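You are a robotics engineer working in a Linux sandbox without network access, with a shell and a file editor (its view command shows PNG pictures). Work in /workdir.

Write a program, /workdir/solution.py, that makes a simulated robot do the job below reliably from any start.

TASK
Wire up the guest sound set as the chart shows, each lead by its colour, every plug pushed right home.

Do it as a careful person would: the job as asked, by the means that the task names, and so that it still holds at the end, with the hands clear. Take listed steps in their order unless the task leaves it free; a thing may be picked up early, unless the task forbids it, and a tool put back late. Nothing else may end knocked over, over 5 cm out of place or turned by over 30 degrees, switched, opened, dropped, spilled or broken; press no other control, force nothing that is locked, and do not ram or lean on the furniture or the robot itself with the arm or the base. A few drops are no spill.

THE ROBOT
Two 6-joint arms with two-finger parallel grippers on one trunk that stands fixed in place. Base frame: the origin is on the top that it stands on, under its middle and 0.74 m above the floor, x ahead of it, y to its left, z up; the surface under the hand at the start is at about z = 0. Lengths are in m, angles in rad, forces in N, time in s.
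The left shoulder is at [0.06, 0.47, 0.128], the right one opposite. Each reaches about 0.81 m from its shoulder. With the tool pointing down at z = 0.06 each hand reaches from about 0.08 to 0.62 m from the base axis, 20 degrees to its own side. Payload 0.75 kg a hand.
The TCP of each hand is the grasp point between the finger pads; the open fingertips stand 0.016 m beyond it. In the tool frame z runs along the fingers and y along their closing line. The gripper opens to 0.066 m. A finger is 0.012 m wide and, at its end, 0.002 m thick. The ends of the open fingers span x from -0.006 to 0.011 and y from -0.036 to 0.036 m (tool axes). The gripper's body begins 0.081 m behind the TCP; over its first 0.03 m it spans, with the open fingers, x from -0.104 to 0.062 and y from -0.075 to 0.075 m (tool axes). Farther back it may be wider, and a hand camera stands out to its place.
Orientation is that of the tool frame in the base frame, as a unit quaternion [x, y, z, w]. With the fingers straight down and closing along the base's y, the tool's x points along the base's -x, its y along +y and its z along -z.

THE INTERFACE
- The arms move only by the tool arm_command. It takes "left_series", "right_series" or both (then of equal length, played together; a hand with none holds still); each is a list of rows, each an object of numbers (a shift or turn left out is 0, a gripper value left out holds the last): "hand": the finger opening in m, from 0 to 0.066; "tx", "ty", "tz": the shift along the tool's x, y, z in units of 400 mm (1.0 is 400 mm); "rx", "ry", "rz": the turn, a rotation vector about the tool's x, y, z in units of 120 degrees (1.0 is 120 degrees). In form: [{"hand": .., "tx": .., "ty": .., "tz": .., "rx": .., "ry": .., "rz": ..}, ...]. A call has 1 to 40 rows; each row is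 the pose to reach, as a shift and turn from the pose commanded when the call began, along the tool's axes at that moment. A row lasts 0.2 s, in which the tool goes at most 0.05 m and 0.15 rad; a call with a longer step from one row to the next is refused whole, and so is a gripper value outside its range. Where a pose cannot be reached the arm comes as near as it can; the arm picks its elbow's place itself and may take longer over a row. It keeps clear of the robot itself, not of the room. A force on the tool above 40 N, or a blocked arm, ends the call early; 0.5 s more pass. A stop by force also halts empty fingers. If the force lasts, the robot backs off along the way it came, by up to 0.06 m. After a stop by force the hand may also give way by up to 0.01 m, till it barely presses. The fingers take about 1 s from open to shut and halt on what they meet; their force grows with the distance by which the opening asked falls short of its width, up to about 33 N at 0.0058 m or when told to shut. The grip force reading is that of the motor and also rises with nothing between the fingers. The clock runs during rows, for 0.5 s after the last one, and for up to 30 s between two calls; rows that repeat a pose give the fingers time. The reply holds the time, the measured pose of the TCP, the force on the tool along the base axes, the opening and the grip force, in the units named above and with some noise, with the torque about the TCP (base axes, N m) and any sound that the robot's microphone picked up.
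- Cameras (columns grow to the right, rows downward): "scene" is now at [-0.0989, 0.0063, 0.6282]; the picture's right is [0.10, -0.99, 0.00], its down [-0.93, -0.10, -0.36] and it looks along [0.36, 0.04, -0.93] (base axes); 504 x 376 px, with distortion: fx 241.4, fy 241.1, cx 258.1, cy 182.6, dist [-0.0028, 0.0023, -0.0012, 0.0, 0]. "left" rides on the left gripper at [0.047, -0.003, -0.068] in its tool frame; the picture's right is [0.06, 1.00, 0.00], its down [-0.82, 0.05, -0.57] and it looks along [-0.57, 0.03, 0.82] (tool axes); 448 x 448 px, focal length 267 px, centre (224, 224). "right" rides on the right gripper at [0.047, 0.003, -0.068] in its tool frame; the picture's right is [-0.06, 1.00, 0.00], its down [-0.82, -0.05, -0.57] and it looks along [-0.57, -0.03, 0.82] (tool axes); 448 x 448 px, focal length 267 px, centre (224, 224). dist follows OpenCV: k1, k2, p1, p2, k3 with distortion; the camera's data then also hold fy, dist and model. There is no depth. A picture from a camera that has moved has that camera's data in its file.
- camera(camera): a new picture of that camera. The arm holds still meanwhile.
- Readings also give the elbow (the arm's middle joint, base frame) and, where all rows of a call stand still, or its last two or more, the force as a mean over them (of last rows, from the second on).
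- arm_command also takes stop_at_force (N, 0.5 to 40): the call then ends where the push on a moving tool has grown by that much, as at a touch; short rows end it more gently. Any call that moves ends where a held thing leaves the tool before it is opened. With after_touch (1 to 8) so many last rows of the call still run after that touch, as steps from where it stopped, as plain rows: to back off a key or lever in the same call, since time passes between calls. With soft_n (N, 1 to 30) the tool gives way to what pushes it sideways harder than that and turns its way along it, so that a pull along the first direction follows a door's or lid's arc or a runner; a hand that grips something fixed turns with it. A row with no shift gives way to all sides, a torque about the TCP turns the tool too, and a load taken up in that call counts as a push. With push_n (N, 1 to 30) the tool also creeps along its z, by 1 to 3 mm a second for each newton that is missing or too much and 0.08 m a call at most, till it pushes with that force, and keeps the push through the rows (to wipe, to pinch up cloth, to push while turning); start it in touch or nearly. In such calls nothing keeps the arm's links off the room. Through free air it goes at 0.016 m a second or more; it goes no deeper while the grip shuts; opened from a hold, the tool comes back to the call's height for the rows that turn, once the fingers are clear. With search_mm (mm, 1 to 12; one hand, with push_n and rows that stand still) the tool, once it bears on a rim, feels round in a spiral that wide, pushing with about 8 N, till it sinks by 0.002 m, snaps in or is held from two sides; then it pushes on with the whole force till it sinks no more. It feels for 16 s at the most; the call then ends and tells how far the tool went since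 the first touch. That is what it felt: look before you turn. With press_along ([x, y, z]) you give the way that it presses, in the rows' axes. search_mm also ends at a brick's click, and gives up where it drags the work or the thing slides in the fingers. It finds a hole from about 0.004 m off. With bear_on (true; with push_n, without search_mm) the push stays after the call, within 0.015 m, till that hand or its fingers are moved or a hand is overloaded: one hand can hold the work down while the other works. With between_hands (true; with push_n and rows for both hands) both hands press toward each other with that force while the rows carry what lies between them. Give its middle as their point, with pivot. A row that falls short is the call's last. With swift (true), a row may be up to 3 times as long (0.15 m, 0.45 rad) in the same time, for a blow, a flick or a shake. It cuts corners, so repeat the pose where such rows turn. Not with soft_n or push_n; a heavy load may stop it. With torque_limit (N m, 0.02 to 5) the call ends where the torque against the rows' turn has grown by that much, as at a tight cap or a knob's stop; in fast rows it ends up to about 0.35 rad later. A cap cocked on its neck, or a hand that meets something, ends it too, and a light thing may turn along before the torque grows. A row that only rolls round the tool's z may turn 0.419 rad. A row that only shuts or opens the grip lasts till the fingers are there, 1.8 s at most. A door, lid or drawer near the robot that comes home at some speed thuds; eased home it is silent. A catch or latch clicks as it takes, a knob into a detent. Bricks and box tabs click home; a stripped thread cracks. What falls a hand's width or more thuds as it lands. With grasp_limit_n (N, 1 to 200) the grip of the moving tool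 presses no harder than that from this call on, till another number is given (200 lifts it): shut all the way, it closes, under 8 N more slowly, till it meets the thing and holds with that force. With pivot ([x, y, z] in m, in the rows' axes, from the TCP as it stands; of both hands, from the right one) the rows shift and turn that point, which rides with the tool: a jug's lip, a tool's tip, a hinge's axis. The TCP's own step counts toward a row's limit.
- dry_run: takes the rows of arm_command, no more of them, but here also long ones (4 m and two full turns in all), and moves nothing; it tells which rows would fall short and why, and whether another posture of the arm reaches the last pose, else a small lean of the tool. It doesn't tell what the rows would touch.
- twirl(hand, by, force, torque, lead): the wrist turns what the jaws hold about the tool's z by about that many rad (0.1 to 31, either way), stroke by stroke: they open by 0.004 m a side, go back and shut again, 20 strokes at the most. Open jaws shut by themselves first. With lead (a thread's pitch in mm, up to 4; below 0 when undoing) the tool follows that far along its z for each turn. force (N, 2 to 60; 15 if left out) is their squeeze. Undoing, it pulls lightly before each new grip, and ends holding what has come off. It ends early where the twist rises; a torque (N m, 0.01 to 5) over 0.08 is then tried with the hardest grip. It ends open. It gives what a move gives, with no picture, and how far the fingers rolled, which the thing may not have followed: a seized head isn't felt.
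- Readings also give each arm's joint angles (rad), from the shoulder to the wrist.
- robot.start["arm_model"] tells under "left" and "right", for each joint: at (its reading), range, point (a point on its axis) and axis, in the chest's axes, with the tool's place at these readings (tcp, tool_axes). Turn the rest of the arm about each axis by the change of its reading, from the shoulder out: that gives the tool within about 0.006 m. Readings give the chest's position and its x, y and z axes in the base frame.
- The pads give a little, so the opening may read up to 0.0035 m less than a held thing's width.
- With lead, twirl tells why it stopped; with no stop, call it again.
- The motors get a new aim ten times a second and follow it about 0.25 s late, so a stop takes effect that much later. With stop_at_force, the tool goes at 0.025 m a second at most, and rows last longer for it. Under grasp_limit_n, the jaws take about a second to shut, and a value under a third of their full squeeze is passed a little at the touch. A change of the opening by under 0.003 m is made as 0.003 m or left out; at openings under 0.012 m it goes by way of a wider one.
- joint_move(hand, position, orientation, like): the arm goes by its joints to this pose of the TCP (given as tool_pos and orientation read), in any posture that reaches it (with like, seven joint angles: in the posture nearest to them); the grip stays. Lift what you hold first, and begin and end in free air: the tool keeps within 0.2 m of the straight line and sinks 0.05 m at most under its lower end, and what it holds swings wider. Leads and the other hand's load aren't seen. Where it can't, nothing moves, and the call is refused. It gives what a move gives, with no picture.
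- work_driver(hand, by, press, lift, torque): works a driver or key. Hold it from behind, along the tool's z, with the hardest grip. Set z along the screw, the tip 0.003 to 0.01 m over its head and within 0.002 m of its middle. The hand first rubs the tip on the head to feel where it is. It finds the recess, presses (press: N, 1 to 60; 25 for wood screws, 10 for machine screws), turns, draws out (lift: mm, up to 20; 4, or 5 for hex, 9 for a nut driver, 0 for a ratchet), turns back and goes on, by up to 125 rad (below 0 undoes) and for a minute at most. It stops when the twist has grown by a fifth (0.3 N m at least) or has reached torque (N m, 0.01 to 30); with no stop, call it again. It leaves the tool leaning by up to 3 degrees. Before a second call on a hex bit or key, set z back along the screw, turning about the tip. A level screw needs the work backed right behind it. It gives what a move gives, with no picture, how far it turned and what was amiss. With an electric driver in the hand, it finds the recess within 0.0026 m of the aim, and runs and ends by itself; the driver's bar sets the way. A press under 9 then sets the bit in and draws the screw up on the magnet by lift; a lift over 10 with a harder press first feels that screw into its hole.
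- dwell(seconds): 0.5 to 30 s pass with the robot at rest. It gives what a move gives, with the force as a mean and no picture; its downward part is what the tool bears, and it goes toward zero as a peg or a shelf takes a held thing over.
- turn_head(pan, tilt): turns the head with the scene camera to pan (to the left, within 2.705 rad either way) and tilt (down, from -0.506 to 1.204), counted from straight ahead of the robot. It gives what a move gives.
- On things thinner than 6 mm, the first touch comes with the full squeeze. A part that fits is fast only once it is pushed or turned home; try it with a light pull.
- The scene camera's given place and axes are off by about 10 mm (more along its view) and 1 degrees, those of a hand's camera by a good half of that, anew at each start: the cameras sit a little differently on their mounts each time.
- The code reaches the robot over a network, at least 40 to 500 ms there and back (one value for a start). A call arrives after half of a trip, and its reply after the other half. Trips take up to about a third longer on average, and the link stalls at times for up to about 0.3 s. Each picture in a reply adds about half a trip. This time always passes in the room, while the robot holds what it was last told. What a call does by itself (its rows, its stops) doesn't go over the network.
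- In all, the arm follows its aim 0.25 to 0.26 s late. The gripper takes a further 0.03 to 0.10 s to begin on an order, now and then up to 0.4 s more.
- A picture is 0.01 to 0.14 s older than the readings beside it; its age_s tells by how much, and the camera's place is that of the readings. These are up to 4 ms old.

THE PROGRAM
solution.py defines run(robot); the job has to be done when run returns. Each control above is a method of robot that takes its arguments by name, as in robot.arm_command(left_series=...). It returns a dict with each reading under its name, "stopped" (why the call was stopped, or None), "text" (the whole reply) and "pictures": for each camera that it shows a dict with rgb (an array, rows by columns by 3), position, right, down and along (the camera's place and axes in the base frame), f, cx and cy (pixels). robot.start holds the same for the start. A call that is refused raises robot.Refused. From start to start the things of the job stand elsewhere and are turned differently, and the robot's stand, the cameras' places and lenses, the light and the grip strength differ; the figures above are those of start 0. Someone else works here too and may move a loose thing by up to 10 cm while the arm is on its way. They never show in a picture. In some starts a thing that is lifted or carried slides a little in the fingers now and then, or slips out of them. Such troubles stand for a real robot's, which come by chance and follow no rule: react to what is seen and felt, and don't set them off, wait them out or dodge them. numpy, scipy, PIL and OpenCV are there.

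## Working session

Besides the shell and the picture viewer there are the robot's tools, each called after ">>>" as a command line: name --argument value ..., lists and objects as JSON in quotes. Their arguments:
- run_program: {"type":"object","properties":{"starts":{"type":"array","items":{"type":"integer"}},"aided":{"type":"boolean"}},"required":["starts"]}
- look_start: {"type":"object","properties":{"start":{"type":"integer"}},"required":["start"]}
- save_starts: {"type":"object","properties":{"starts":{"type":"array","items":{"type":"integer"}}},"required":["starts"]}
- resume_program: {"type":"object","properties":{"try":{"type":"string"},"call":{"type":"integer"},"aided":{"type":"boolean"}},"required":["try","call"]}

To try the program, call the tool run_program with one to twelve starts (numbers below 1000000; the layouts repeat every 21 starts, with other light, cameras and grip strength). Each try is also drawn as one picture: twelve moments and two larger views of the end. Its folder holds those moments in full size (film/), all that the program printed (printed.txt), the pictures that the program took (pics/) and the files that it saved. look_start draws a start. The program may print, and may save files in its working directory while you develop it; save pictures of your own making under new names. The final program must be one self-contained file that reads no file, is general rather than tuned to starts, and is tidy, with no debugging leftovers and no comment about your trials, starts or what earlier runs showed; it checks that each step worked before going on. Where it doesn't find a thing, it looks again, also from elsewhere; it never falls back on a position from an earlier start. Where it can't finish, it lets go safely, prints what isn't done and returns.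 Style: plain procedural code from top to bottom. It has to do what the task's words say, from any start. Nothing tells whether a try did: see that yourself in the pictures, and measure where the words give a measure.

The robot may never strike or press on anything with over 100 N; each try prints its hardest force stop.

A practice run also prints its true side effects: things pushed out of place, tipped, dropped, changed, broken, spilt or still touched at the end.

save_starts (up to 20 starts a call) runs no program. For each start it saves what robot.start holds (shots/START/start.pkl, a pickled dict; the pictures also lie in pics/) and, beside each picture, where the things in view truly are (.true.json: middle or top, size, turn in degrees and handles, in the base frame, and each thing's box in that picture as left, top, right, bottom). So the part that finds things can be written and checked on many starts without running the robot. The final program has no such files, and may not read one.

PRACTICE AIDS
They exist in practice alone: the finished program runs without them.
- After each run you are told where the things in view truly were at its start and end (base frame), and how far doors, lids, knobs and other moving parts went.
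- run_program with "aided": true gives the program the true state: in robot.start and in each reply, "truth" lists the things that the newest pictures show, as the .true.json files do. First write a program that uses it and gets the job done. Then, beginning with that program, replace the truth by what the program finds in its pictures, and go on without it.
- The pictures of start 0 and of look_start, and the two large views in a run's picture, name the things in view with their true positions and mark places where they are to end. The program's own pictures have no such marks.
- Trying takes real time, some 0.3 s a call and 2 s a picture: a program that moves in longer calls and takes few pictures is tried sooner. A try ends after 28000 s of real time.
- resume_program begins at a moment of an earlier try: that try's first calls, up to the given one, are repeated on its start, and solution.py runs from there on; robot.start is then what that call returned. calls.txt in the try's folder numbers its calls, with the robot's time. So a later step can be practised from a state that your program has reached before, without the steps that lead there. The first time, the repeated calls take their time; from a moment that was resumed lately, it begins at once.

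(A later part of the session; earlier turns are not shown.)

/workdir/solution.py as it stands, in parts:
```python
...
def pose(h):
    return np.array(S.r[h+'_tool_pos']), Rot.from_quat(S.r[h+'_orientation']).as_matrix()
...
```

View /workdir/view/m.png

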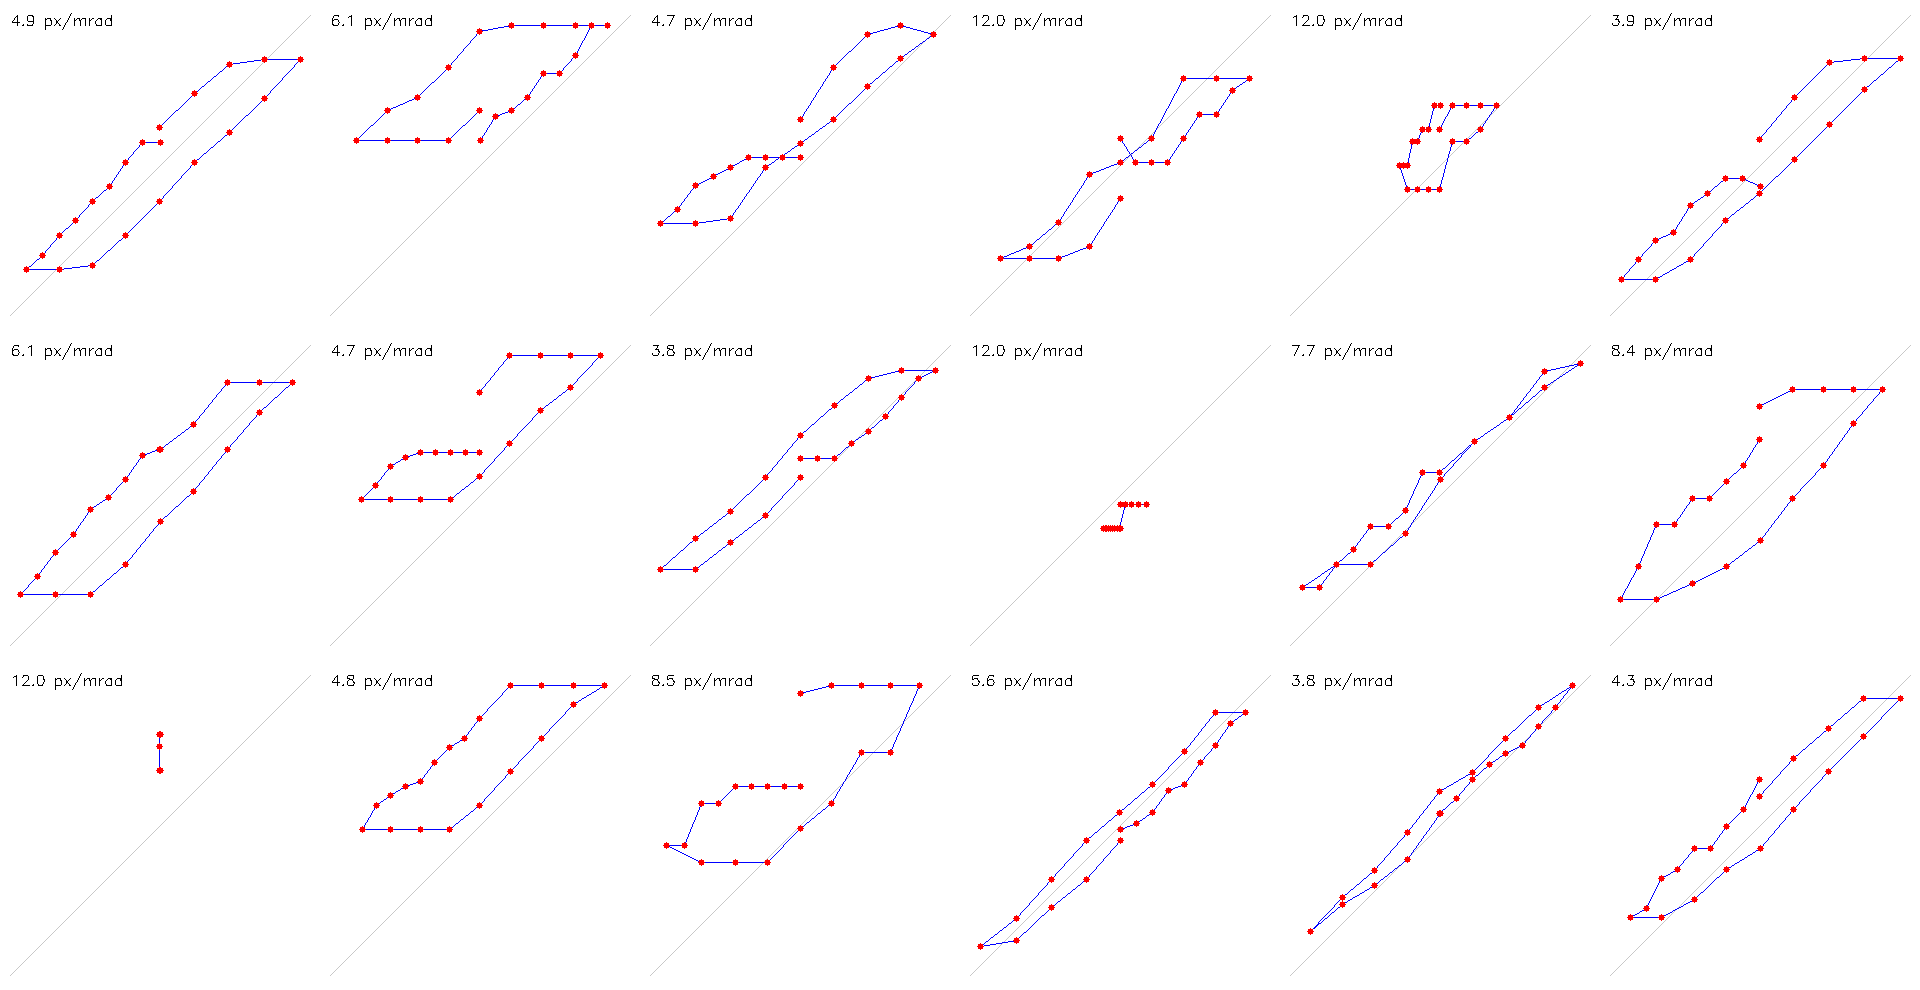

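```bash
cd /workdir; cat > dev/rect0.py <<'EOF'
import pickle,cv2,numpy as np
out=[]
for i in (0,1,2,4,8,12):
    c=pickle.load(open(f'shots/{i}/start.pkl','rb'))['pictures']['scene']
    X,Y=np.meshgrid(np.arange(0.8,-0.25,-0.0025),np.arange(0.85,-0.7,-0.0025),indexing='ij')
    d=np.stack([X,Y,0*X],-1)-c['position']; z=d@c['along']
    u=(d@c['right']/z*c['f']+c['cx']).astype('f');v=(d@c['down']/z*c['f']+c['cy']).astype('f')
    im=cv2.remap(np.ascontiguousarray(c['rgb'][...,::-1]),u,v,cv2.INTER_CUBIC)
    for y in np.arange(-0.6,0.81,0.2): k=int((0.85-y)/0.0025); cv2.line(im,(k,0),(k,1000),(255,255,0)); cv2.putText(im,'%.1f'%y,(k+2,12),0,0.4,(0,255,255))
    for x in np.arange(-0.2,0.8,0.2): k=int((0.8-x)/0.0025); cv2.line(im,(0,k),(1000,k),(255,255,0)); cv2.putText(im,'%.1f'%x,(2,k-2),0,0.4,(0,255,255))
    out.append(im)
cv2.imwrite('view/m.png',np.vstack([np.hstack(out[:3]),np.hstack(out[3:])]))
EOF
python3 dev/rect0.py
```

```text
(no output)
```

View /workdir/view/m.png

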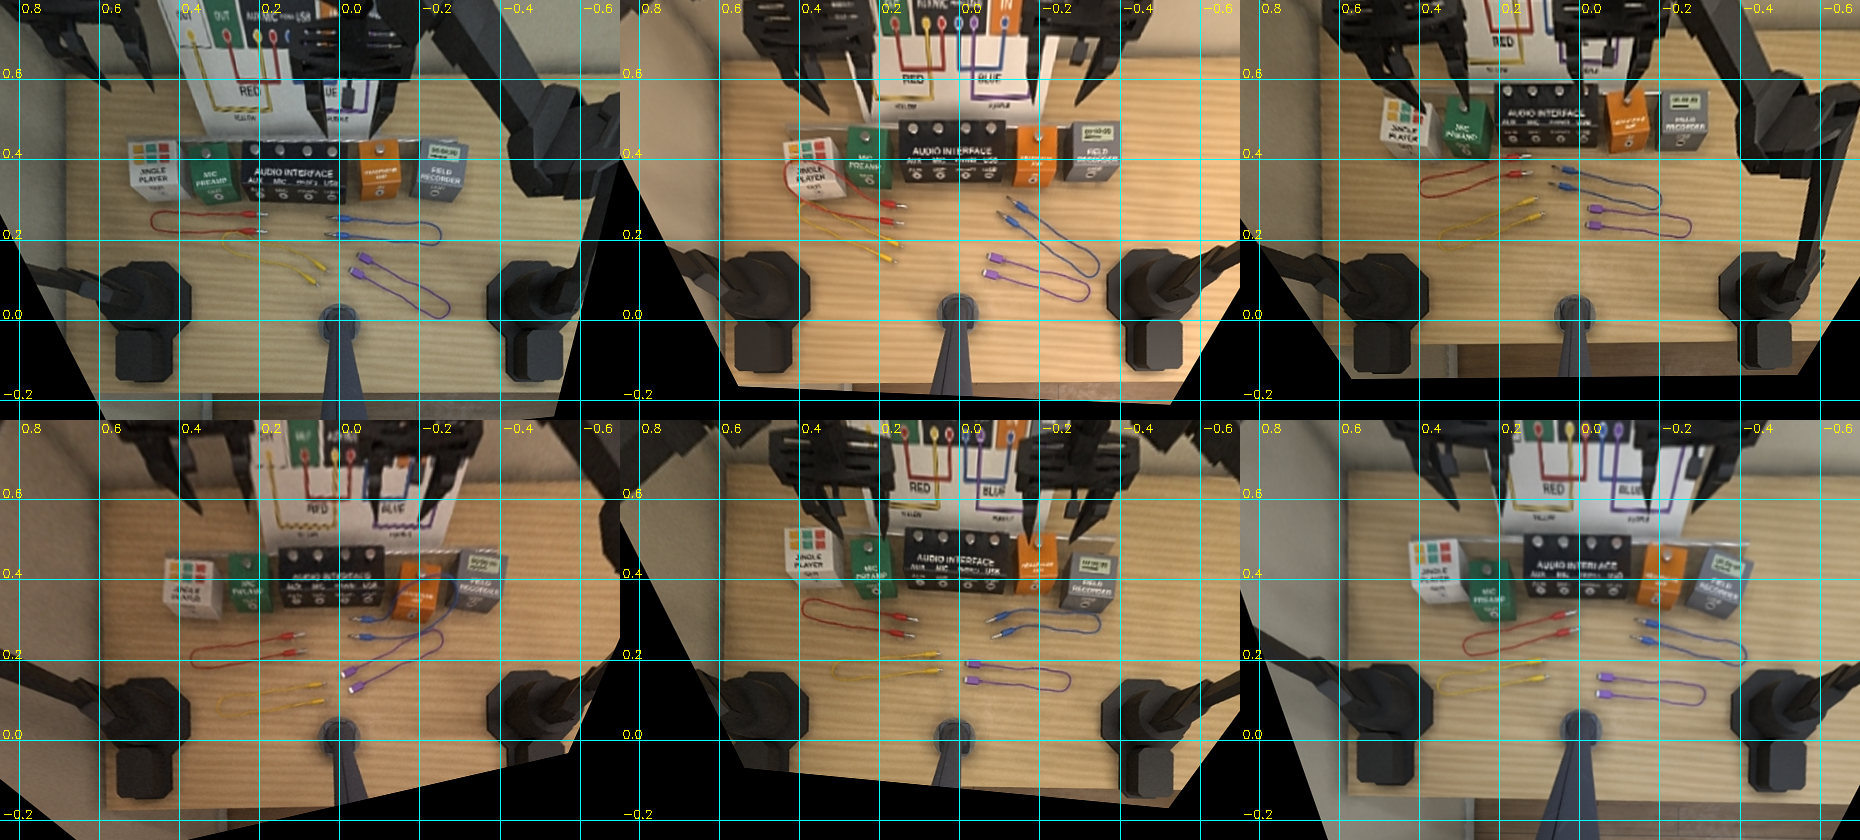

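```bash
cd /workdir; mkdir -p src; cat > src/10_motion.py <<'EOF'
# ---------------------------------------------------------------- arms

def turn(vector):
    return cv2.Rodrigues(np.asarray(vector, float))[0]


def turn_of(matrix):
    return Rotation.from_matrix(matrix).as_rotvec()


def unit(vector):
    return vector / np.linalg.norm(vector, axis=-1, keepdims=True)


def level(heading):
    return np.array([np.cos(heading), np.sin(heading), 0.0])


def heading_of(vector):
    return np.arctan2(vector[1], vector[0])


def wrap(angle):
    return (angle + np.pi) % (2 * np.pi) - np.pi


def tool_axes(heading, tilt, lean=0.0):
    """Fingers down, tipped forward by tilt; lean moves the wrist to the right of the heading."""
    ahead, side = level(heading), level(heading + np.pi / 2)
    z = np.sin(tilt) * ahead - np.cos(tilt) * UP
    return turn(ahead * lean) @ np.column_stack([np.cross(side, z), side, z])


def new_arm(bot, name):
    model, chest = bot.robot.start["arm_model"][name], np.array(bot.robot.start["chest position"])
    return SimpleNamespace(
        name=name, side=1 if name == "left" else -1, slack=np.zeros(6), camera=None,
        at=np.array(model["at"])[JOINTS], range=np.array(model["range"])[JOINTS],
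        point=np.array(model["point"])[JOINTS] + chest, axis=unit(np.array(model["axis"])[JOINTS]),
        tcp=np.array(model["tcp"]) + chest,
        axes=Rotation.from_matrix(np.array(model["tool_axes"]).T).as_matrix())


def note(bot, reply):
    """Keeps the readings of a reply."""
    for arm in bot.arms.values():
        if arm.name + "_tool_pos" in reply:
            arm.q = np.array(reply[arm.name + "_joint angles"])[JOINTS]
            arm.p = np.array(reply[arm.name + "_tool_pos"])
            arm.R = Rotation.from_quat(reply[arm.name + "_orientation"]).as_matrix()
            arm.gap = reply[arm.name + "_finger_gap"]
            arm.force = np.array(reply[arm.name + "_contact_force"])
    return reply


def forward(arm, q):
    """Tool place, tool axes, Jacobian and the joints' places at these joint angles."""
    R, t = np.eye(3), np.zeros(3)
    axes, points = np.empty((6, 3)), np.empty((6, 3))
    for i in range(6):
        axes[i], points[i] = R @ arm.axis[i], R @ arm.point[i] + t
        step = turn(axes[i] * (q[i] - arm.at[i]))
        R, t = step @ R, step @ (t - points[i]) + points[i]
    p = R @ arm.tcp + t
    return p, R @ arm.axes, np.vstack([np.cross(axes, p - points).T, axes.T]), points


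def inverse(arm, p, R, q):
    """Joint angles near q for a pose, or None."""
    q = q.copy()
    for _ in range(30):
        here, axes, jacobian, _ = forward(arm, q)
        miss = np.r_[p - here, turn_of(R @ axes.T)]
        if np.abs(miss).max() < 2e-5:
            return q if np.all((q > arm.range[:, 0] + 0.02) & (q < arm.range[:, 1] - 0.02)) else None
        step = np.linalg.solve(jacobian.T @ jacobian + 1e-6 * np.eye(6), jacobian.T @ miss)
        q += step / max(1.0, np.abs(step).max() / 0.4)
    return None


def sag(arm, q):
    """How far the motors' aims must lie off the joint angles to bear the arm's weight."""
    _, _, jacobian, points = forward(arm, q)
    axes = jacobian[3:].T
    lever = lambda joint, place: np.cross(axes[joint], place - points[joint])[2]
    hand = points[5]
    return np.array([0.0, 0.045 * lever(1, (points[2] + 2 * hand) / 3), 0.028 * lever(2, hand), 0.0, 0.0, 0.0])


def joint_path(arm, poses, step=0.035, q=None):
    """Joint angles, one set a row, along straight lines through the poses; None if out of reach."""
    q = arm.q if q is None else q
    p0, R0 = forward(arm, q)[:2]
    path = []
    for p, R in poses:
        swing = turn_of(R @ R0.T)
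        count = int(max(1, np.ceil(np.linalg.norm(p - p0) / step), np.ceil(np.linalg.norm(swing) / 0.11)))
        for k in range(1, count + 1):
            last, q = q, inverse(arm, p0 + (p - p0) * k / count, turn(swing * k / count) @ R0, q)
            if q is None or np.abs(q - last).max() > 0.7:
                return None
            path.append(q)
        p0, R0 = p, R
    return path


def row_to(origin, pose, grip):
    shift = origin[1].T @ (pose[0] - origin[0]) / 0.4
    swing = turn_of(origin[1].T @ pose[1]) / np.radians(120)
    row = dict(zip(("tx", "ty", "tz", "rx", "ry", "rz"), map(float, np.r_[shift, swing])))
    return row if grip is None else {**row, "hand": float(grip)}


def follow(bot, arm, path, grip=None, **options):
    """Plays a joint path. Each joint's aim leads it by the dead band of its friction."""
    reply = None
    for first in range(0, len(path), 18):
        before = q = arm.q
        slack = arm.slack.copy()
        origin = forward(arm, q + slack + sag(arm, q))[:2]
        rows = []
        for goal in path[first:first + 18]:
            moves = np.abs(goal - q) > 0.0006
            slack[moves] = (DEAD_BAND * np.sign(goal - q))[moves]
            q = goal
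            rows.append(row_to(origin, forward(arm, q + slack + sag(arm, q))[:2], grip))
        reply = note(bot, bot.robot.arm_command(**{arm.name + "_series": rows + rows[-1:]}, **options))
        stuck = np.abs(arm.q - before) < 0.0008
        arm.slack = np.clip(slack + np.where(stuck, q - arm.q, 0.0), -DEAD_BAND, DEAD_BAND)
        if reply["stopped"]:
            break
    return reply


def move(bot, arm, poses, grip=None, step=0.035, **options):
    path = joint_path(arm, poses, step)
    if path is None:
        raise Trouble("a pose is out of the %s arm's reach" % arm.name)
    return follow(bot, arm, path, grip, **options)


def set_grip(bot, arm, opening):
    return note(bot, bot.robot.arm_command(**{arm.name + "_series": [{"hand": float(opening)}]}))


EOF
cat > src/00_head.py <<'EOF'
"""Wires up the guest sound set: four leads, eight plugs, each steered home by the hand's camera."""

from types import SimpleNamespace

import cv2
import numpy as np
from scipy.spatial.transform import Rotation

UP = np.array([0.0, 0.0, 1.0])
JOINTS = [0, 1, 3, 4, 5, 6]
DEAD_BAND = np.array([0.0058, 0.0090, 0.0068, 0.0026, 0.0017, 0.0056])


class Trouble(Exception):
    """A step did not work out."""


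EOF
cat > dev/logger.py <<'EOF'
import pickle, time, traceback
np.set_printoptions(precision=4, suppress=True, linewidth=200)
LOG=[]
class Spy:
    def __init__(s,robot):
        s._r=robot; s.Refused=robot.Refused; s.truth=robot.start.get('truth'); s.n=0
        s.start={k:v for k,v in robot.start.items() if k!='truth'}; LOG.append(dict(robot.start,call='start'))
    def __getattr__(s,name):
        def f(**kw):
            s.n+=1
            r=getattr(s._r,name)(**kw); LOG.append(dict(r,call=name,args=kw,n=s.n))
            if 'truth' in r: s.truth=r['truth']
            return r
        return f
def dump(): pickle.dump(LOG,open('log.pkl','wb'))
EOF
cat > dev/x5.py <<'EOF'
def run(robot):
    try: main(Spy(robot))
    finally: dump()
def main(robot):
    bot=SimpleNamespace(robot=robot,arms={})
    bot.arms={n:new_arm(bot,n) for n in('left','right')}; note(bot,robot.start)
    T=np.radians(25)
    def go(arm,p,R,grip=None,tag=None,via=[]):
        p=np.array(p,float)
        try: move(bot,arm,via+[(p,R)],grip)
        except Trouble as e: print(e,tag); return False
        LOG[-1]['goal']=(arm.name,p,R)
        if tag: robot.camera(camera=arm.name); LOG[-1]['tag']=tag
        return True
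    for a in bot.arms.values(): go(a,[0.30,0.42*a.side,0.26],tool_axes(0,0))
    robot.turn_head(pan=1.0,tilt=0.9); robot.camera(camera='scene'); LOG[-1]['tag']='wall'
    robot.turn_head(pan=0.0,tilt=1.08); robot.camera(camera='scene'); LOG[-1]['tag']='scene'
    tr=robot.truth
    for a in bot.arms.values():
        R=tool_axes(-0.3*a.side,0.0)
        for g in (0.066,0.034,0.016): go(a,[0.2,0.2*a.side,0.14],R,g,'fingers')
        for col in (('red','yellow') if a.side>0 else ('blue','purple')):
            t=[x for x in tr if x['name']==col+' plug'][0]; H=np.radians(t['yaw']+90); c=np.array(t['centre'])-0.008*level(H)
            go(a,c+[0,0,0.15],tool_axes(H,0.1),0.066,'high '+col)
            go(a,c+[0,0,0.07],tool_axes(H,T),0.05,'mid '+col)
            go(a,c+[0,0,0.042],tool_axes(H,T),0.034,'low '+col)
            go(a,c+[0,0,0.13],tool_axes(H,T),0.066)
        for name,offs in ((('audio interface',[0.085,0.03]),('mic preamp',[0]),('jingle player',[0])) if a.side>0 else (('audio interface',[-0.03,-0.085]),('headphone amp',[0]),('field recorder',[0]))):
            ts=[x for x in tr if x['name']==name]
            if not ts:
                ts=[x for x in robot.truth if x['name']==name]
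                if not ts: print('no',name); continue
            t=ts[0]; H=np.radians(t['yaw']+90)
            for o in offs:
                s=np.array(t['centre'])*[1,1,0]-0.05*level(H)+o*level(H+np.pi/2)
                go(a,s-0.07*level(H)+[0,0,0.13],tool_axes(H,0.2),0.066,'boxhigh '+name)
                go(a,s-0.055*level(H)+[0,0,0.055],tool_axes(H,T),0.066,'boxlow '+name)
                go(a,s-0.07*level(H)+[0,0,0.11],tool_axes(H,T),0.066)
        go(a,[0.30,0.42*a.side,0.26],tool_axes(0,0))
EOF
cat src/00_head.py src/10_motion.py dev/logger.py dev/x5.py > solution.py
cat > dev/t_ik.py <<'EOF'
import pickle
exec(open('src/00_head.py').read()+open('src/10_motion.py').read())
np.set_printoptions(precision=3,suppress=True)
st=pickle.load(open('shots/0/start.pkl','rb'))
bot=SimpleNamespace(robot=SimpleNamespace(start=st),arms={}); bot.arms={n:new_arm(bot,n) for n in('left','right')}; note(bot,st)
a=bot.arms['left']
for q in ([1.0,-0.3,2.6,-0.6,0.7,1.5],[0.9,0.1,2.1,-0.5,0.7,1.3],[1.3,0.3,1.9,-0.5,0.9,1.6]): print(sag(a,np.array(q))*1000)
T=np.radians(25)
for p,R in [([0.30,0.42,0.26],tool_axes(0,0)),([0.24,0.42,0.04],tool_axes(0,T)),([0.2,0.33,0.04],tool_axes(0,T)),([0.2,0.33,0.11],tool_axes(0,T)),([0.2,0.33,0.13],tool_axes(0,0.2)),([0.2,0.21,0.04],tool_axes(0,T)),([0.237,0.22,0.02],tool_axes(-1.57,T)),([0.237,0.22,0.07],tool_axes(-1.57,T)),([0.145,0.185,0.02],tool_axes(-2.0,T)),([0.145,0.185,0.08],tool_axes(-2.0,T)),([0.177,0.2,0.08],tool_axes(-1.6,T))]:
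    path=joint_path(a,[(np.array(p),R)])
    if path is None: print(p,None); continue
    print(p,path[-1],forward(a,path[-1])[3][2])
EOF
python3 dev/t_ik.py
```

```text
[ 0.    -5.958 -6.897  0.     0.     0.   ]
[  0.    -12.187  -7.629   0.      0.      0.   ]
[  0.    -14.134  -7.078   0.      0.      0.   ]
[0.3, 0.42, 0.26] [ 0.205 -0.37   1.839  0.     1.673  0.204] [0.008 0.481 0.429]
[0.24, 0.42, 0.04] [ 0.48  -0.629  2.862 -0.382  0.549  0.77 ] [-0.054  0.529  0.406]
[0.2, 0.33, 0.04] [ 1.191 -0.421  2.744 -0.615  0.747  1.633] [0.034 0.533 0.426]
[0.2, 0.33, 0.11] [ 1.191 -0.621  2.587 -0.467  1.055  1.399] [0.013 0.587 0.407]
[0.2, 0.33, 0.13] [ 0.947 -0.582  2.442 -0.175  1.17   1.006] [-0.008  0.563  0.411]
[0.2, 0.21, 0.04] [ 1.359 -0.031  2.371 -0.61   0.803  1.789] [0.07  0.421 0.43 ]
[0.237, 0.22, 0.02] [ 0.752 -0.036  2.475  0.699  0.499 -1.407] [0.095 0.437 0.43 ]
[0.237, 0.22, 0.07] [ 0.752 -0.181  2.407  0.516  0.675 -1.187] [0.063 0.467 0.434]
[0.145, 0.185, 0.02] [ 1.047 -0.042  2.482  0.712  0.554 -1.54 ] [0.083 0.429 0.43 ]
[0.145, 0.185, 0.08] [ 1.047 -0.211  2.396  0.52   0.764 -1.299] [0.057 0.474 0.434]
[0.177, 0.2, 0.08] [ 0.998 -0.278  2.458  0.414  0.636 -0.897] [0.046 0.491 0.433]
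```

>>> run_program --starts '[4,12,9]' --aided true

```text
start 4: the program ran to its end; ended at 94 s after 89 calls; force stops 0; side effects: none; picture: runs/008_start4/film.png
truly, at the start (base frame, m): yellow lead middle [0.099, 0.192, 0.003]; yellow plug middle [0.097, 0.048, 0.006], turned -172.0 degrees; yellow plug middle [0.139, 0.054, 0.006], turned -172.0 degrees; red lead middle [0.219, 0.258, 0.003]; red plug middle [0.219, 0.106, 0.007], turned -172.0 degrees; red plug middle [0.26, 0.112, 0.007], turned -172.0 degrees; blue lead middle [0.297, -0.187, 0.041]; blue plug middle [0.254, -0.06, 0.007], turned -5.0 degrees; blue plug middle [0.297, -0.064, 0.007], turned -5.0 degrees; purple lead middle [0.211, -0.165, 0.003]; purple plug middle [0.131, -0.049, 0.006], turned 26.0 degrees; purple plug middle [0.169, -0.03, 0.006], turned 26.0 degrees; headphone amp middle [0.34, -0.186, 0.037], turned -99.0 degrees; audio interface middle [0.38, 0.01, 0.039], turned -90.0 degrees; wiring chart middle [0.536, -0.045, 0.139], turned -91.0 degrees; mic preamp middle [0.37, 0.199, 0.037], turned -90.0 degrees
truly, at the end (base frame, m): yellow lead middle [0.099, 0.192, 0.003]; yellow plug middle [0.097, 0.048, 0.006], turned -172.0 degrees; yellow plug middle [0.139, 0.054, 0.006], turned -172.0 degrees; red lead middle [0.219, 0.258, 0.003]; red plug middle [0.219, 0.106, 0.007], turned -172.0 degrees; red plug middle [0.26, 0.112, 0.007], turned -172.0 degrees; blue lead middle [0.297, -0.187, 0.041]; blue plug middle [0.254, -0.06, 0.007], turned -5.0 degrees; blue plug middle [0.297, -0.064, 0.007], turned -5.0 degrees; purple lead middle [0.211, -0.165, 0.003]; purple plug middle [0.131, -0.049, 0.006], turned 26.0 degrees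; purple plug middle [0.169, -0.03, 0.006], turned 26.0 degrees; jingle player middle [0.36, 0.337, 0.032], turned -95.0 degrees; mic preamp middle [0.37, 0.199, 0.037], turned -90.0 degrees; field recorder middle [0.365, -0.329, 0.031], turned -100.0 degrees; headphone amp middle [0.34, -0.186, 0.037], turned -99.0 degrees

start 12: the program ran to its end; ended at 118 s after 88 calls; force stops 0; side effects: none; picture: runs/008_start12/film.png
truly, at the start (base frame, m): yellow lead middle [0.129, 0.25, 0.003]; yellow plug middle [0.134, 0.106, 0.006], turned -170.0 degrees; yellow plug middle [0.175, 0.113, 0.006], turned -170.0 degrees; red lead middle [0.231, 0.188, 0.003]; red plug middle [0.248, 0.038, 0.007], turned -166.0 degrees; red plug middle [0.288, 0.048, 0.007], turned -165.0 degrees; blue lead middle [0.217, -0.299, 0.003]; blue plug middle [0.23, -0.148, 0.007], turned -13.0 degrees; blue plug middle [0.272, -0.157, 0.007], turned -13.0 degrees; purple lead middle [0.107, -0.198, 0.003]; purple plug middle [0.096, -0.057, 0.006], turned -4.0 degrees; purple plug middle [0.138, -0.061, 0.006], turned -4.0 degrees; mic preamp middle [0.322, 0.21, 0.037], turned -88.0 degrees; headphone amp middle [0.359, -0.178, 0.037], turned -99.0 degrees; audio interface middle [0.379, 0.014, 0.039], turned -90.0 degrees; field recorder middle [0.346, -0.313, 0.031], turned -108.0 degrees
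truly, at the end (base frame, m): yellow lead middle [0.129, 0.25, 0.003]; yellow plug middle [0.134, 0.106, 0.006], turned -170.0 degrees; yellow plug middle [0.175, 0.113, 0.006], turned -170.0 degrees; red lead middle [0.231, 0.188, 0.003]; red plug middle [0.248, 0.038, 0.007], turned -166.0 degrees; red plug middle [0.288, 0.048, 0.007], turned -165.0 degrees; blue lead middle [0.217, -0.299, 0.003]; blue plug middle [0.23, -0.148, 0.007], turned -13.0 degrees; blue plug middle [0.272, -0.157, 0.007], turned -13.0 degrees; purple lead middle [0.107, -0.198, 0.003]; purple plug middle [0.096, -0.057, 0.006], turned -4.0 degrees; purple plug middle [0.138, -0.061, 0.006], turned -4.0 degrees; jingle player middle [0.366, 0.334, 0.032], turned -85.0 degrees; mic preamp middle [0.322, 0.21, 0.037], turned -88.0 degrees; field recorder middle [0.346, -0.313, 0.031], turned -108.0 degrees; headphone amp middle [0.359, -0.178, 0.037], turned -99.0 degrees

start 9: the program ran to its end; ended at 85 s after 88 calls; force stops 0; side effects: none; picture: runs/008_start9/film.png
truly, at the start (base frame, m): yellow lead middle [0.204, 0.333, 0.003]; yellow plug middle [0.177, 0.191, 0.006], turned 178.0 degrees; yellow plug middle [0.219, 0.19, 0.006], turned 175.0 degrees; red lead middle [0.249, 0.237, 0.004]; red plug middle [0.275, 0.088, 0.007], turned -163.0 degrees; red plug middle [0.314, 0.101, 0.007], turned -157.0 degrees; blue lead middle [0.29, -0.211, 0.003]; blue plug middle [0.291, -0.059, 0.007], turned -8.0 degrees; blue plug middle [0.333, -0.065, 0.007], turned -8.0 degrees; purple lead middle [0.124, -0.144, 0.003]; purple plug middle [0.139, -0.003, 0.006], turned -15.0 degrees; purple plug middle [0.179, -0.014, 0.006], turned -14.0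 degrees; mic preamp middle [0.386, 0.25, 0.037], turned -97.0 degrees; jingle player middle [0.4, 0.393, 0.032], turned -67.0 degrees; headphone amp middle [0.428, -0.134, 0.037], turned -92.0 degrees; audio interface middle [0.418, 0.06, 0.039], turned -90.0 degrees
truly, at the end (base frame, m): yellow lead middle [0.204, 0.333, 0.003]; yellow plug middle [0.177, 0.191, 0.006], turned 178.0 degrees; yellow plug middle [0.219, 0.19, 0.006], turned 175.0 degrees; red lead middle [0.249, 0.237, 0.004]; red plug middle [0.275, 0.088, 0.007], turned -163.0 degrees; red plug middle [0.314, 0.101, 0.007], turned -157.0 degrees; blue lead middle [0.29, -0.211, 0.003]; blue plug middle [0.291, -0.059, 0.007], turned -8.0 degrees; blue plug middle [0.333, -0.065, 0.007], turned -8.0 degrees; purple lead middle [0.124, -0.144, 0.003]; purple plug middle [0.139, -0.003, 0.006], turned -15.0 degrees; purple plug middle [0.179, -0.014, 0.006], turned -14.0 degrees; jingle player middle [0.4, 0.393, 0.032], turned -67.0 degrees; field recorder middle [0.402, -0.277, 0.031], turned -98.0 degrees; mic preamp middle [0.386, 0.25, 0.037], turned -97.0 degrees; headphone amp middle [0.428, -0.134, 0.037], turned -92.0 degrees
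```

```bash
cd /workdir; cat runs/008_*/printed.txt; cat > dev/ld.py <<'EOF'
import pickle,cv2,numpy as np,glob
def load(run): return pickle.load(open(f'/workdir/runs/{run}/log.pkl','rb'))
def pics(L):
    out=[]; last={}
    for r in L:
        last={**last,**r}
        for n,c in r.get('pictures',{}).items():
            out.append(dict(c,cam=n,tag=r.get('tag',''),truth=r.get('truth'),read=last,n=r.get('n',0)))
    return out
def bgr(c): return np.ascontiguousarray(c['rgb'][...,::-1])
def sheet(ims,cols,path='/workdir/view/m.png',scale=1):
    ims=[cv2.resize(i,None,fx=scale,fy=scale,interpolation=cv2.INTER_CUBIC if scale>1 else cv2.INTER_AREA) if scale!=1 else i for i in ims]
    H=max(i.shape[0] for i in ims);W=max(i.shape[1] for i in ims)
    ims=[cv2.copyMakeBorder(i,0,H-i.shape[0],0,W-i.shape[1],0) for i in ims]
    while len(ims)%cols: ims.append(np.zeros_like(ims[0]))
    cv2.imwrite(path,np.vstack([np.hstack(ims[k:k+cols]) for k in range(0,len(ims),cols)]))
def up(im): return im[::-1,::-1].copy()
def label(im,s,y=14): cv2.putText(im,str(s),(3,y),0,0.45,(0,0,0),3); cv2.putText(im,str(s),(3,y),0,0.45,(255,255,0),1); return im
EOF
cat > dev/an3.py <<'EOF'
import sys; sys.path.insert(0,'dev')
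from ld import *
np.set_printoptions(precision=1,suppress=True,linewidth=200)
ims=[]
for run in ('008_start4','008_start12','008_start9'):
    L=load(run)
    E=np.array([(np.array(r[r['goal'][0]+'_tool_pos'])-r['goal'][1])*1000 for r in L if 'goal' in r]); print(E.mean(0),E.std(0), max(r['left_elbow'][1] for r in L if 'left_elbow' in r))
    for c in pics(L):
        if c['tag'] in('wall','scene'): ims.append(bgr(c))
sheet(ims[0::2]+ims[1::2],3,scale=1.25)
EOF
python3 dev/an3.py
```

```text
[-1.2 -2.5 -5.7] [ 8.3 11.8 30.7] 0.5131
[-0.5 -1.5 -3.9] [ 5.8 10.8 23.3] 0.52
[ 0.1 -0.2 -0.3] [1.  1.1 2.3] 0.5199
```

View /workdir/view/m.png

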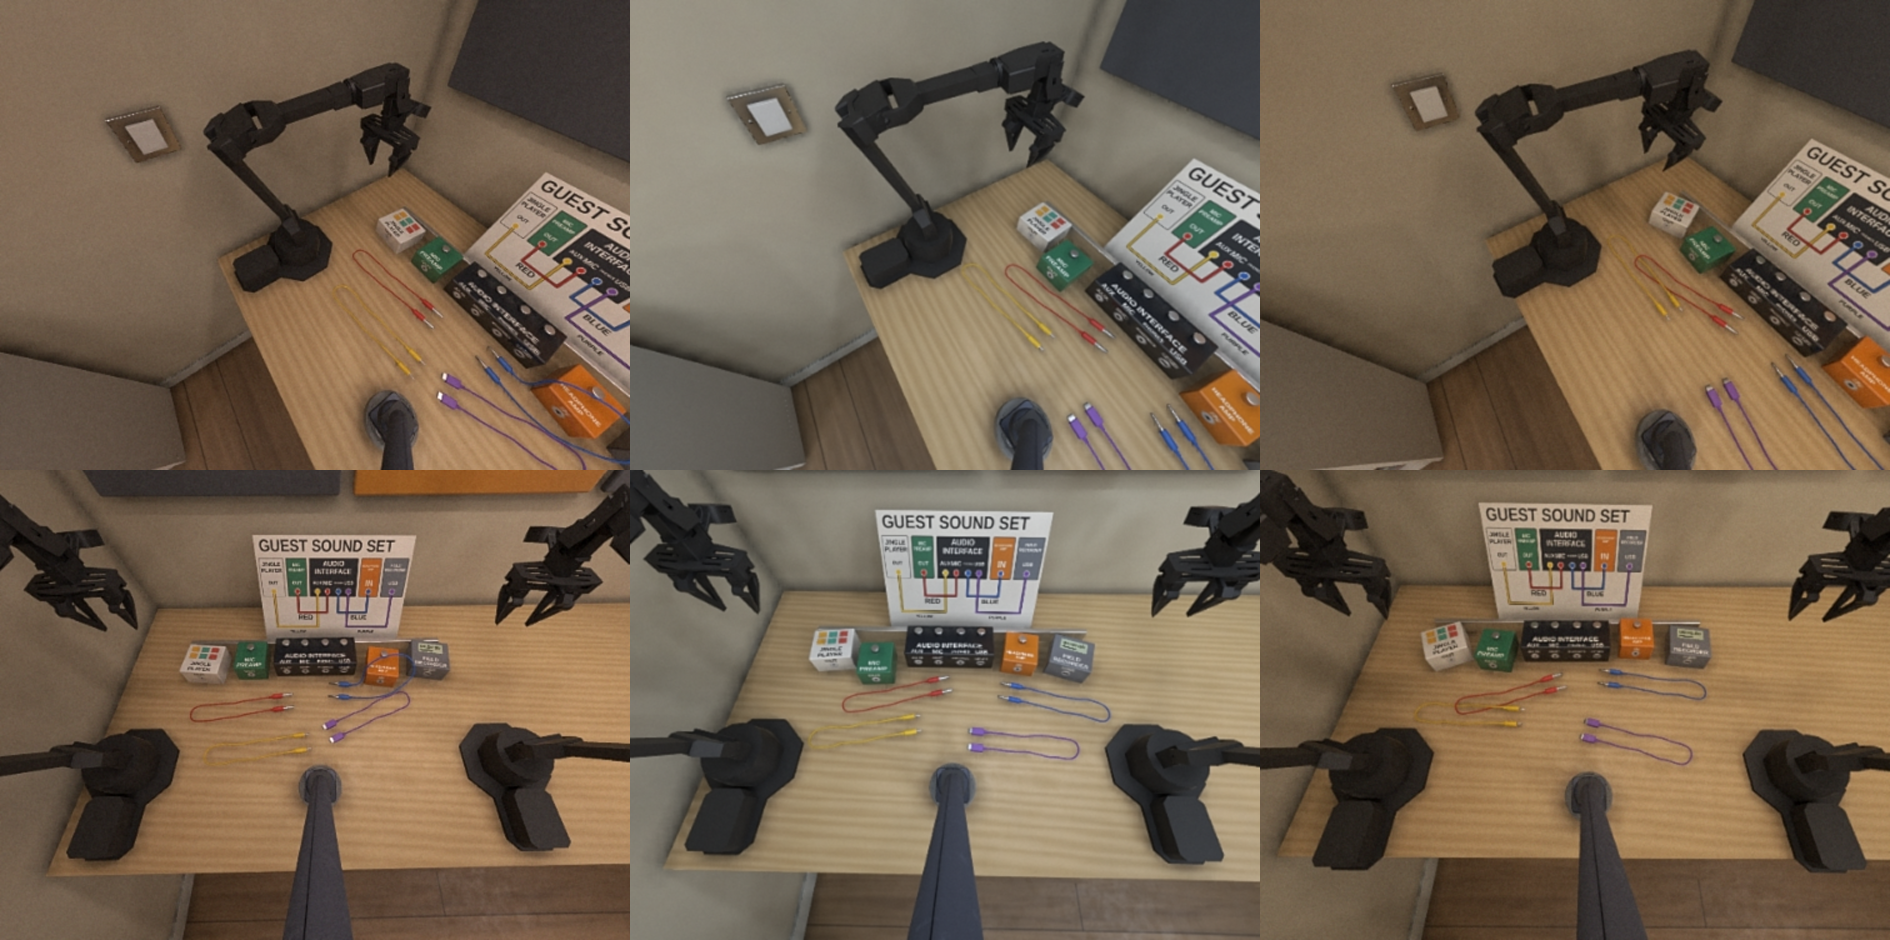

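```bash
cd /workdir; cat > dev/an4.py <<'EOF'
import sys; sys.path.insert(0,'dev')
from ld import *
np.set_printoptions(precision=3,suppress=True,linewidth=200)
for run,pts in (('008_start4',[(163,384),(235,341)]),('008_start12',[(790-630,383),(866-630,339)]),('008_start9',[(1430-1260,380),(1495-1260,340)])):
    L=load(run)
    for i,r in enumerate(L):
        if 'goal' in r:
            e=np.array(r[r['goal'][0]+'_tool_pos'])-r['goal'][1]
            if np.linalg.norm(e)>0.008 or r['stopped']: print(run,r['n'],r['goal'][:2],e,r['stopped'],[l for l in r['text'].split('\n') if not l.startswith(('left_','right_','chest','head','time'))], r[r['goal'][0]+'_joint angles'])
    c=[c for c in pics(L) if c['tag']=='wall'][0]
    for u,v in pts:
        d=c['along']+c['right']*(u/1.25-c['cx'])/c['f']+c['down']*(v/1.25-c['cy'])/c['f']
        print([c['position']+d*(z-c['position'][2])/d[2] for z in(-0.74,-0.67)])
ims=[]
for c in pics(load('008_start12')):
    if c['tag'] and c['cam']!='scene' and c['tag'][:3] in('fin','hig','mid','low'): ims.append(label(up(bgr(c)),c['tag']))
sheet(ims,6,scale=0.72)
EOF
python3 dev/an4.py
```

```text
008_start4 42 ('left', array([0.24 , 0.347, 0.13 ])) [ 0.004 -0.059 -0.012] stopped in row 5 (left hand): the arm was blocked; the commanded pose is now the measured one ["left joints allow a turn about the tool's z of: [4.014, -1.92]", 'the left upper arm leant on something, up to 34 N', 'hardest press of base, trunk or arm so far: 33 N', 'stops so far: 1', 'stopped in row 5 (left hand): the arm was blocked; the commanded pose is now the measured one'] [0.96, -0.37, 0.0, 2.349, -0.279, 1.014, 1.023]
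008_start4 44 ('left', array([0.255, 0.346, 0.055])) [-0.003 -0.006 -0.008] stopped in row 4 (left hand): the arm was blocked (upper arm on something outside); the commanded pose is now the measured one ["left joints allow a turn about the tool's z of: [4.189, -1.92]", 'the left upper arm leant on something, up to 43 N', 'hardest press of base, trunk or arm so far: 43 N', 'stops so far: 2', 'stopped in row 4 (left hand): the arm was blocked (upper arm on something outside); the commanded pose is now the measured one'] [0.846, -0.38, 0.0, 2.676, -0.527, 0.614, 1.134]
008_start4 46 ('left', array([0.24 , 0.347, 0.11 ])) [-0.    0.   -0.07] stopped in row 2 (left hand): the arm was blocked (upper arm on something outside); the commanded pose is now the measured one ["left joints allow a turn about the tool's z of: [4.189, -1.92]", 'the left upper arm leant on something, up to 52 N', 'hardest press of base, trunk or arm so far: 51 N', 'stops so far: 3', 'stopped in row 2 (left hand): the arm was blocked (upper arm on something outside); the commanded pose is now the measured one'] [0.846, -0.38, 0.0, 2.686, -0.457, 0.654, 1.119]
008_start4 47 ('left', array([0.3 , 0.42, 0.26])) [-0.059 -0.061 -0.209] stopped in row 3 (left hand): the arm was blocked; the commanded pose is now the measured one ["left joints allow a turn about the tool's z of: [4.014, -2.094]", 'the left upper arm leant on something, up to 32 N', 'hardest press of base, trunk or arm so far: 51 N', 'stops so far: 4', 'stopped in row 3 (left hand): the arm was blocked; the commanded pose is now the measured one'] [0.752, -0.4, 0.0, 2.632, -0.314, 0.761, 0.93]
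[array([-0.681,  0.611, -0.74 ]), array([-0.652,  0.584, -0.67 ])]
[array([-0.321,  0.609, -0.74 ]), array([-0.31 ,  0.582, -0.67 ])]
008_start12 46 ('left', array([0.246, 0.324, 0.11 ])) [ 0.009  0.004 -0.027] stopped in row 3 (left hand): the arm was blocked (upper arm on something outside); the commanded pose is now the measured one ["left joints allow a turn about the tool's z of: [4.363, -1.571]", 'the left upper arm leant on something, up to 63 N', 'hardest press of base, trunk or arm so far: 62 N', 'stops so far: 1', 'stopped in row 3 (left hand): the arm was blocked (upper arm on something outside); the commanded pose is now the measured one'] [0.934, -0.401, 0.0, 2.55, -0.515, 0.834, 1.342]
008_start12 47 ('left', array([0.3 , 0.42, 0.26])) [-0.039 -0.077 -0.164] stopped in row 3 (left hand): the arm was blocked; the commanded pose is now the measured one ["left joints allow a turn about the tool's z of: [4.014, -1.92]", 'the left upper arm leant on something, up to 32 N', 'hardest press of base, trunk or arm so far: 62 N', 'stops so far: 2', 'stopped in row 3 (left hand): the arm was blocked; the commanded pose is now the measured one'] [0.817, -0.419, 0.0, 2.485, -0.379, 0.934, 1.063]
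[array([-0.629,  0.642, -0.74 ]), array([-0.603,  0.613, -0.67 ])]
[array([-0.266,  0.637, -0.74 ]), array([-0.259,  0.609, -0.67 ])]
[array([-0.564,  0.638, -0.74 ]), array([-0.541,  0.609, -0.67 ])]
[array([-0.254,  0.645, -0.74 ]), array([-0.247,  0.616, -0.67 ])]
```

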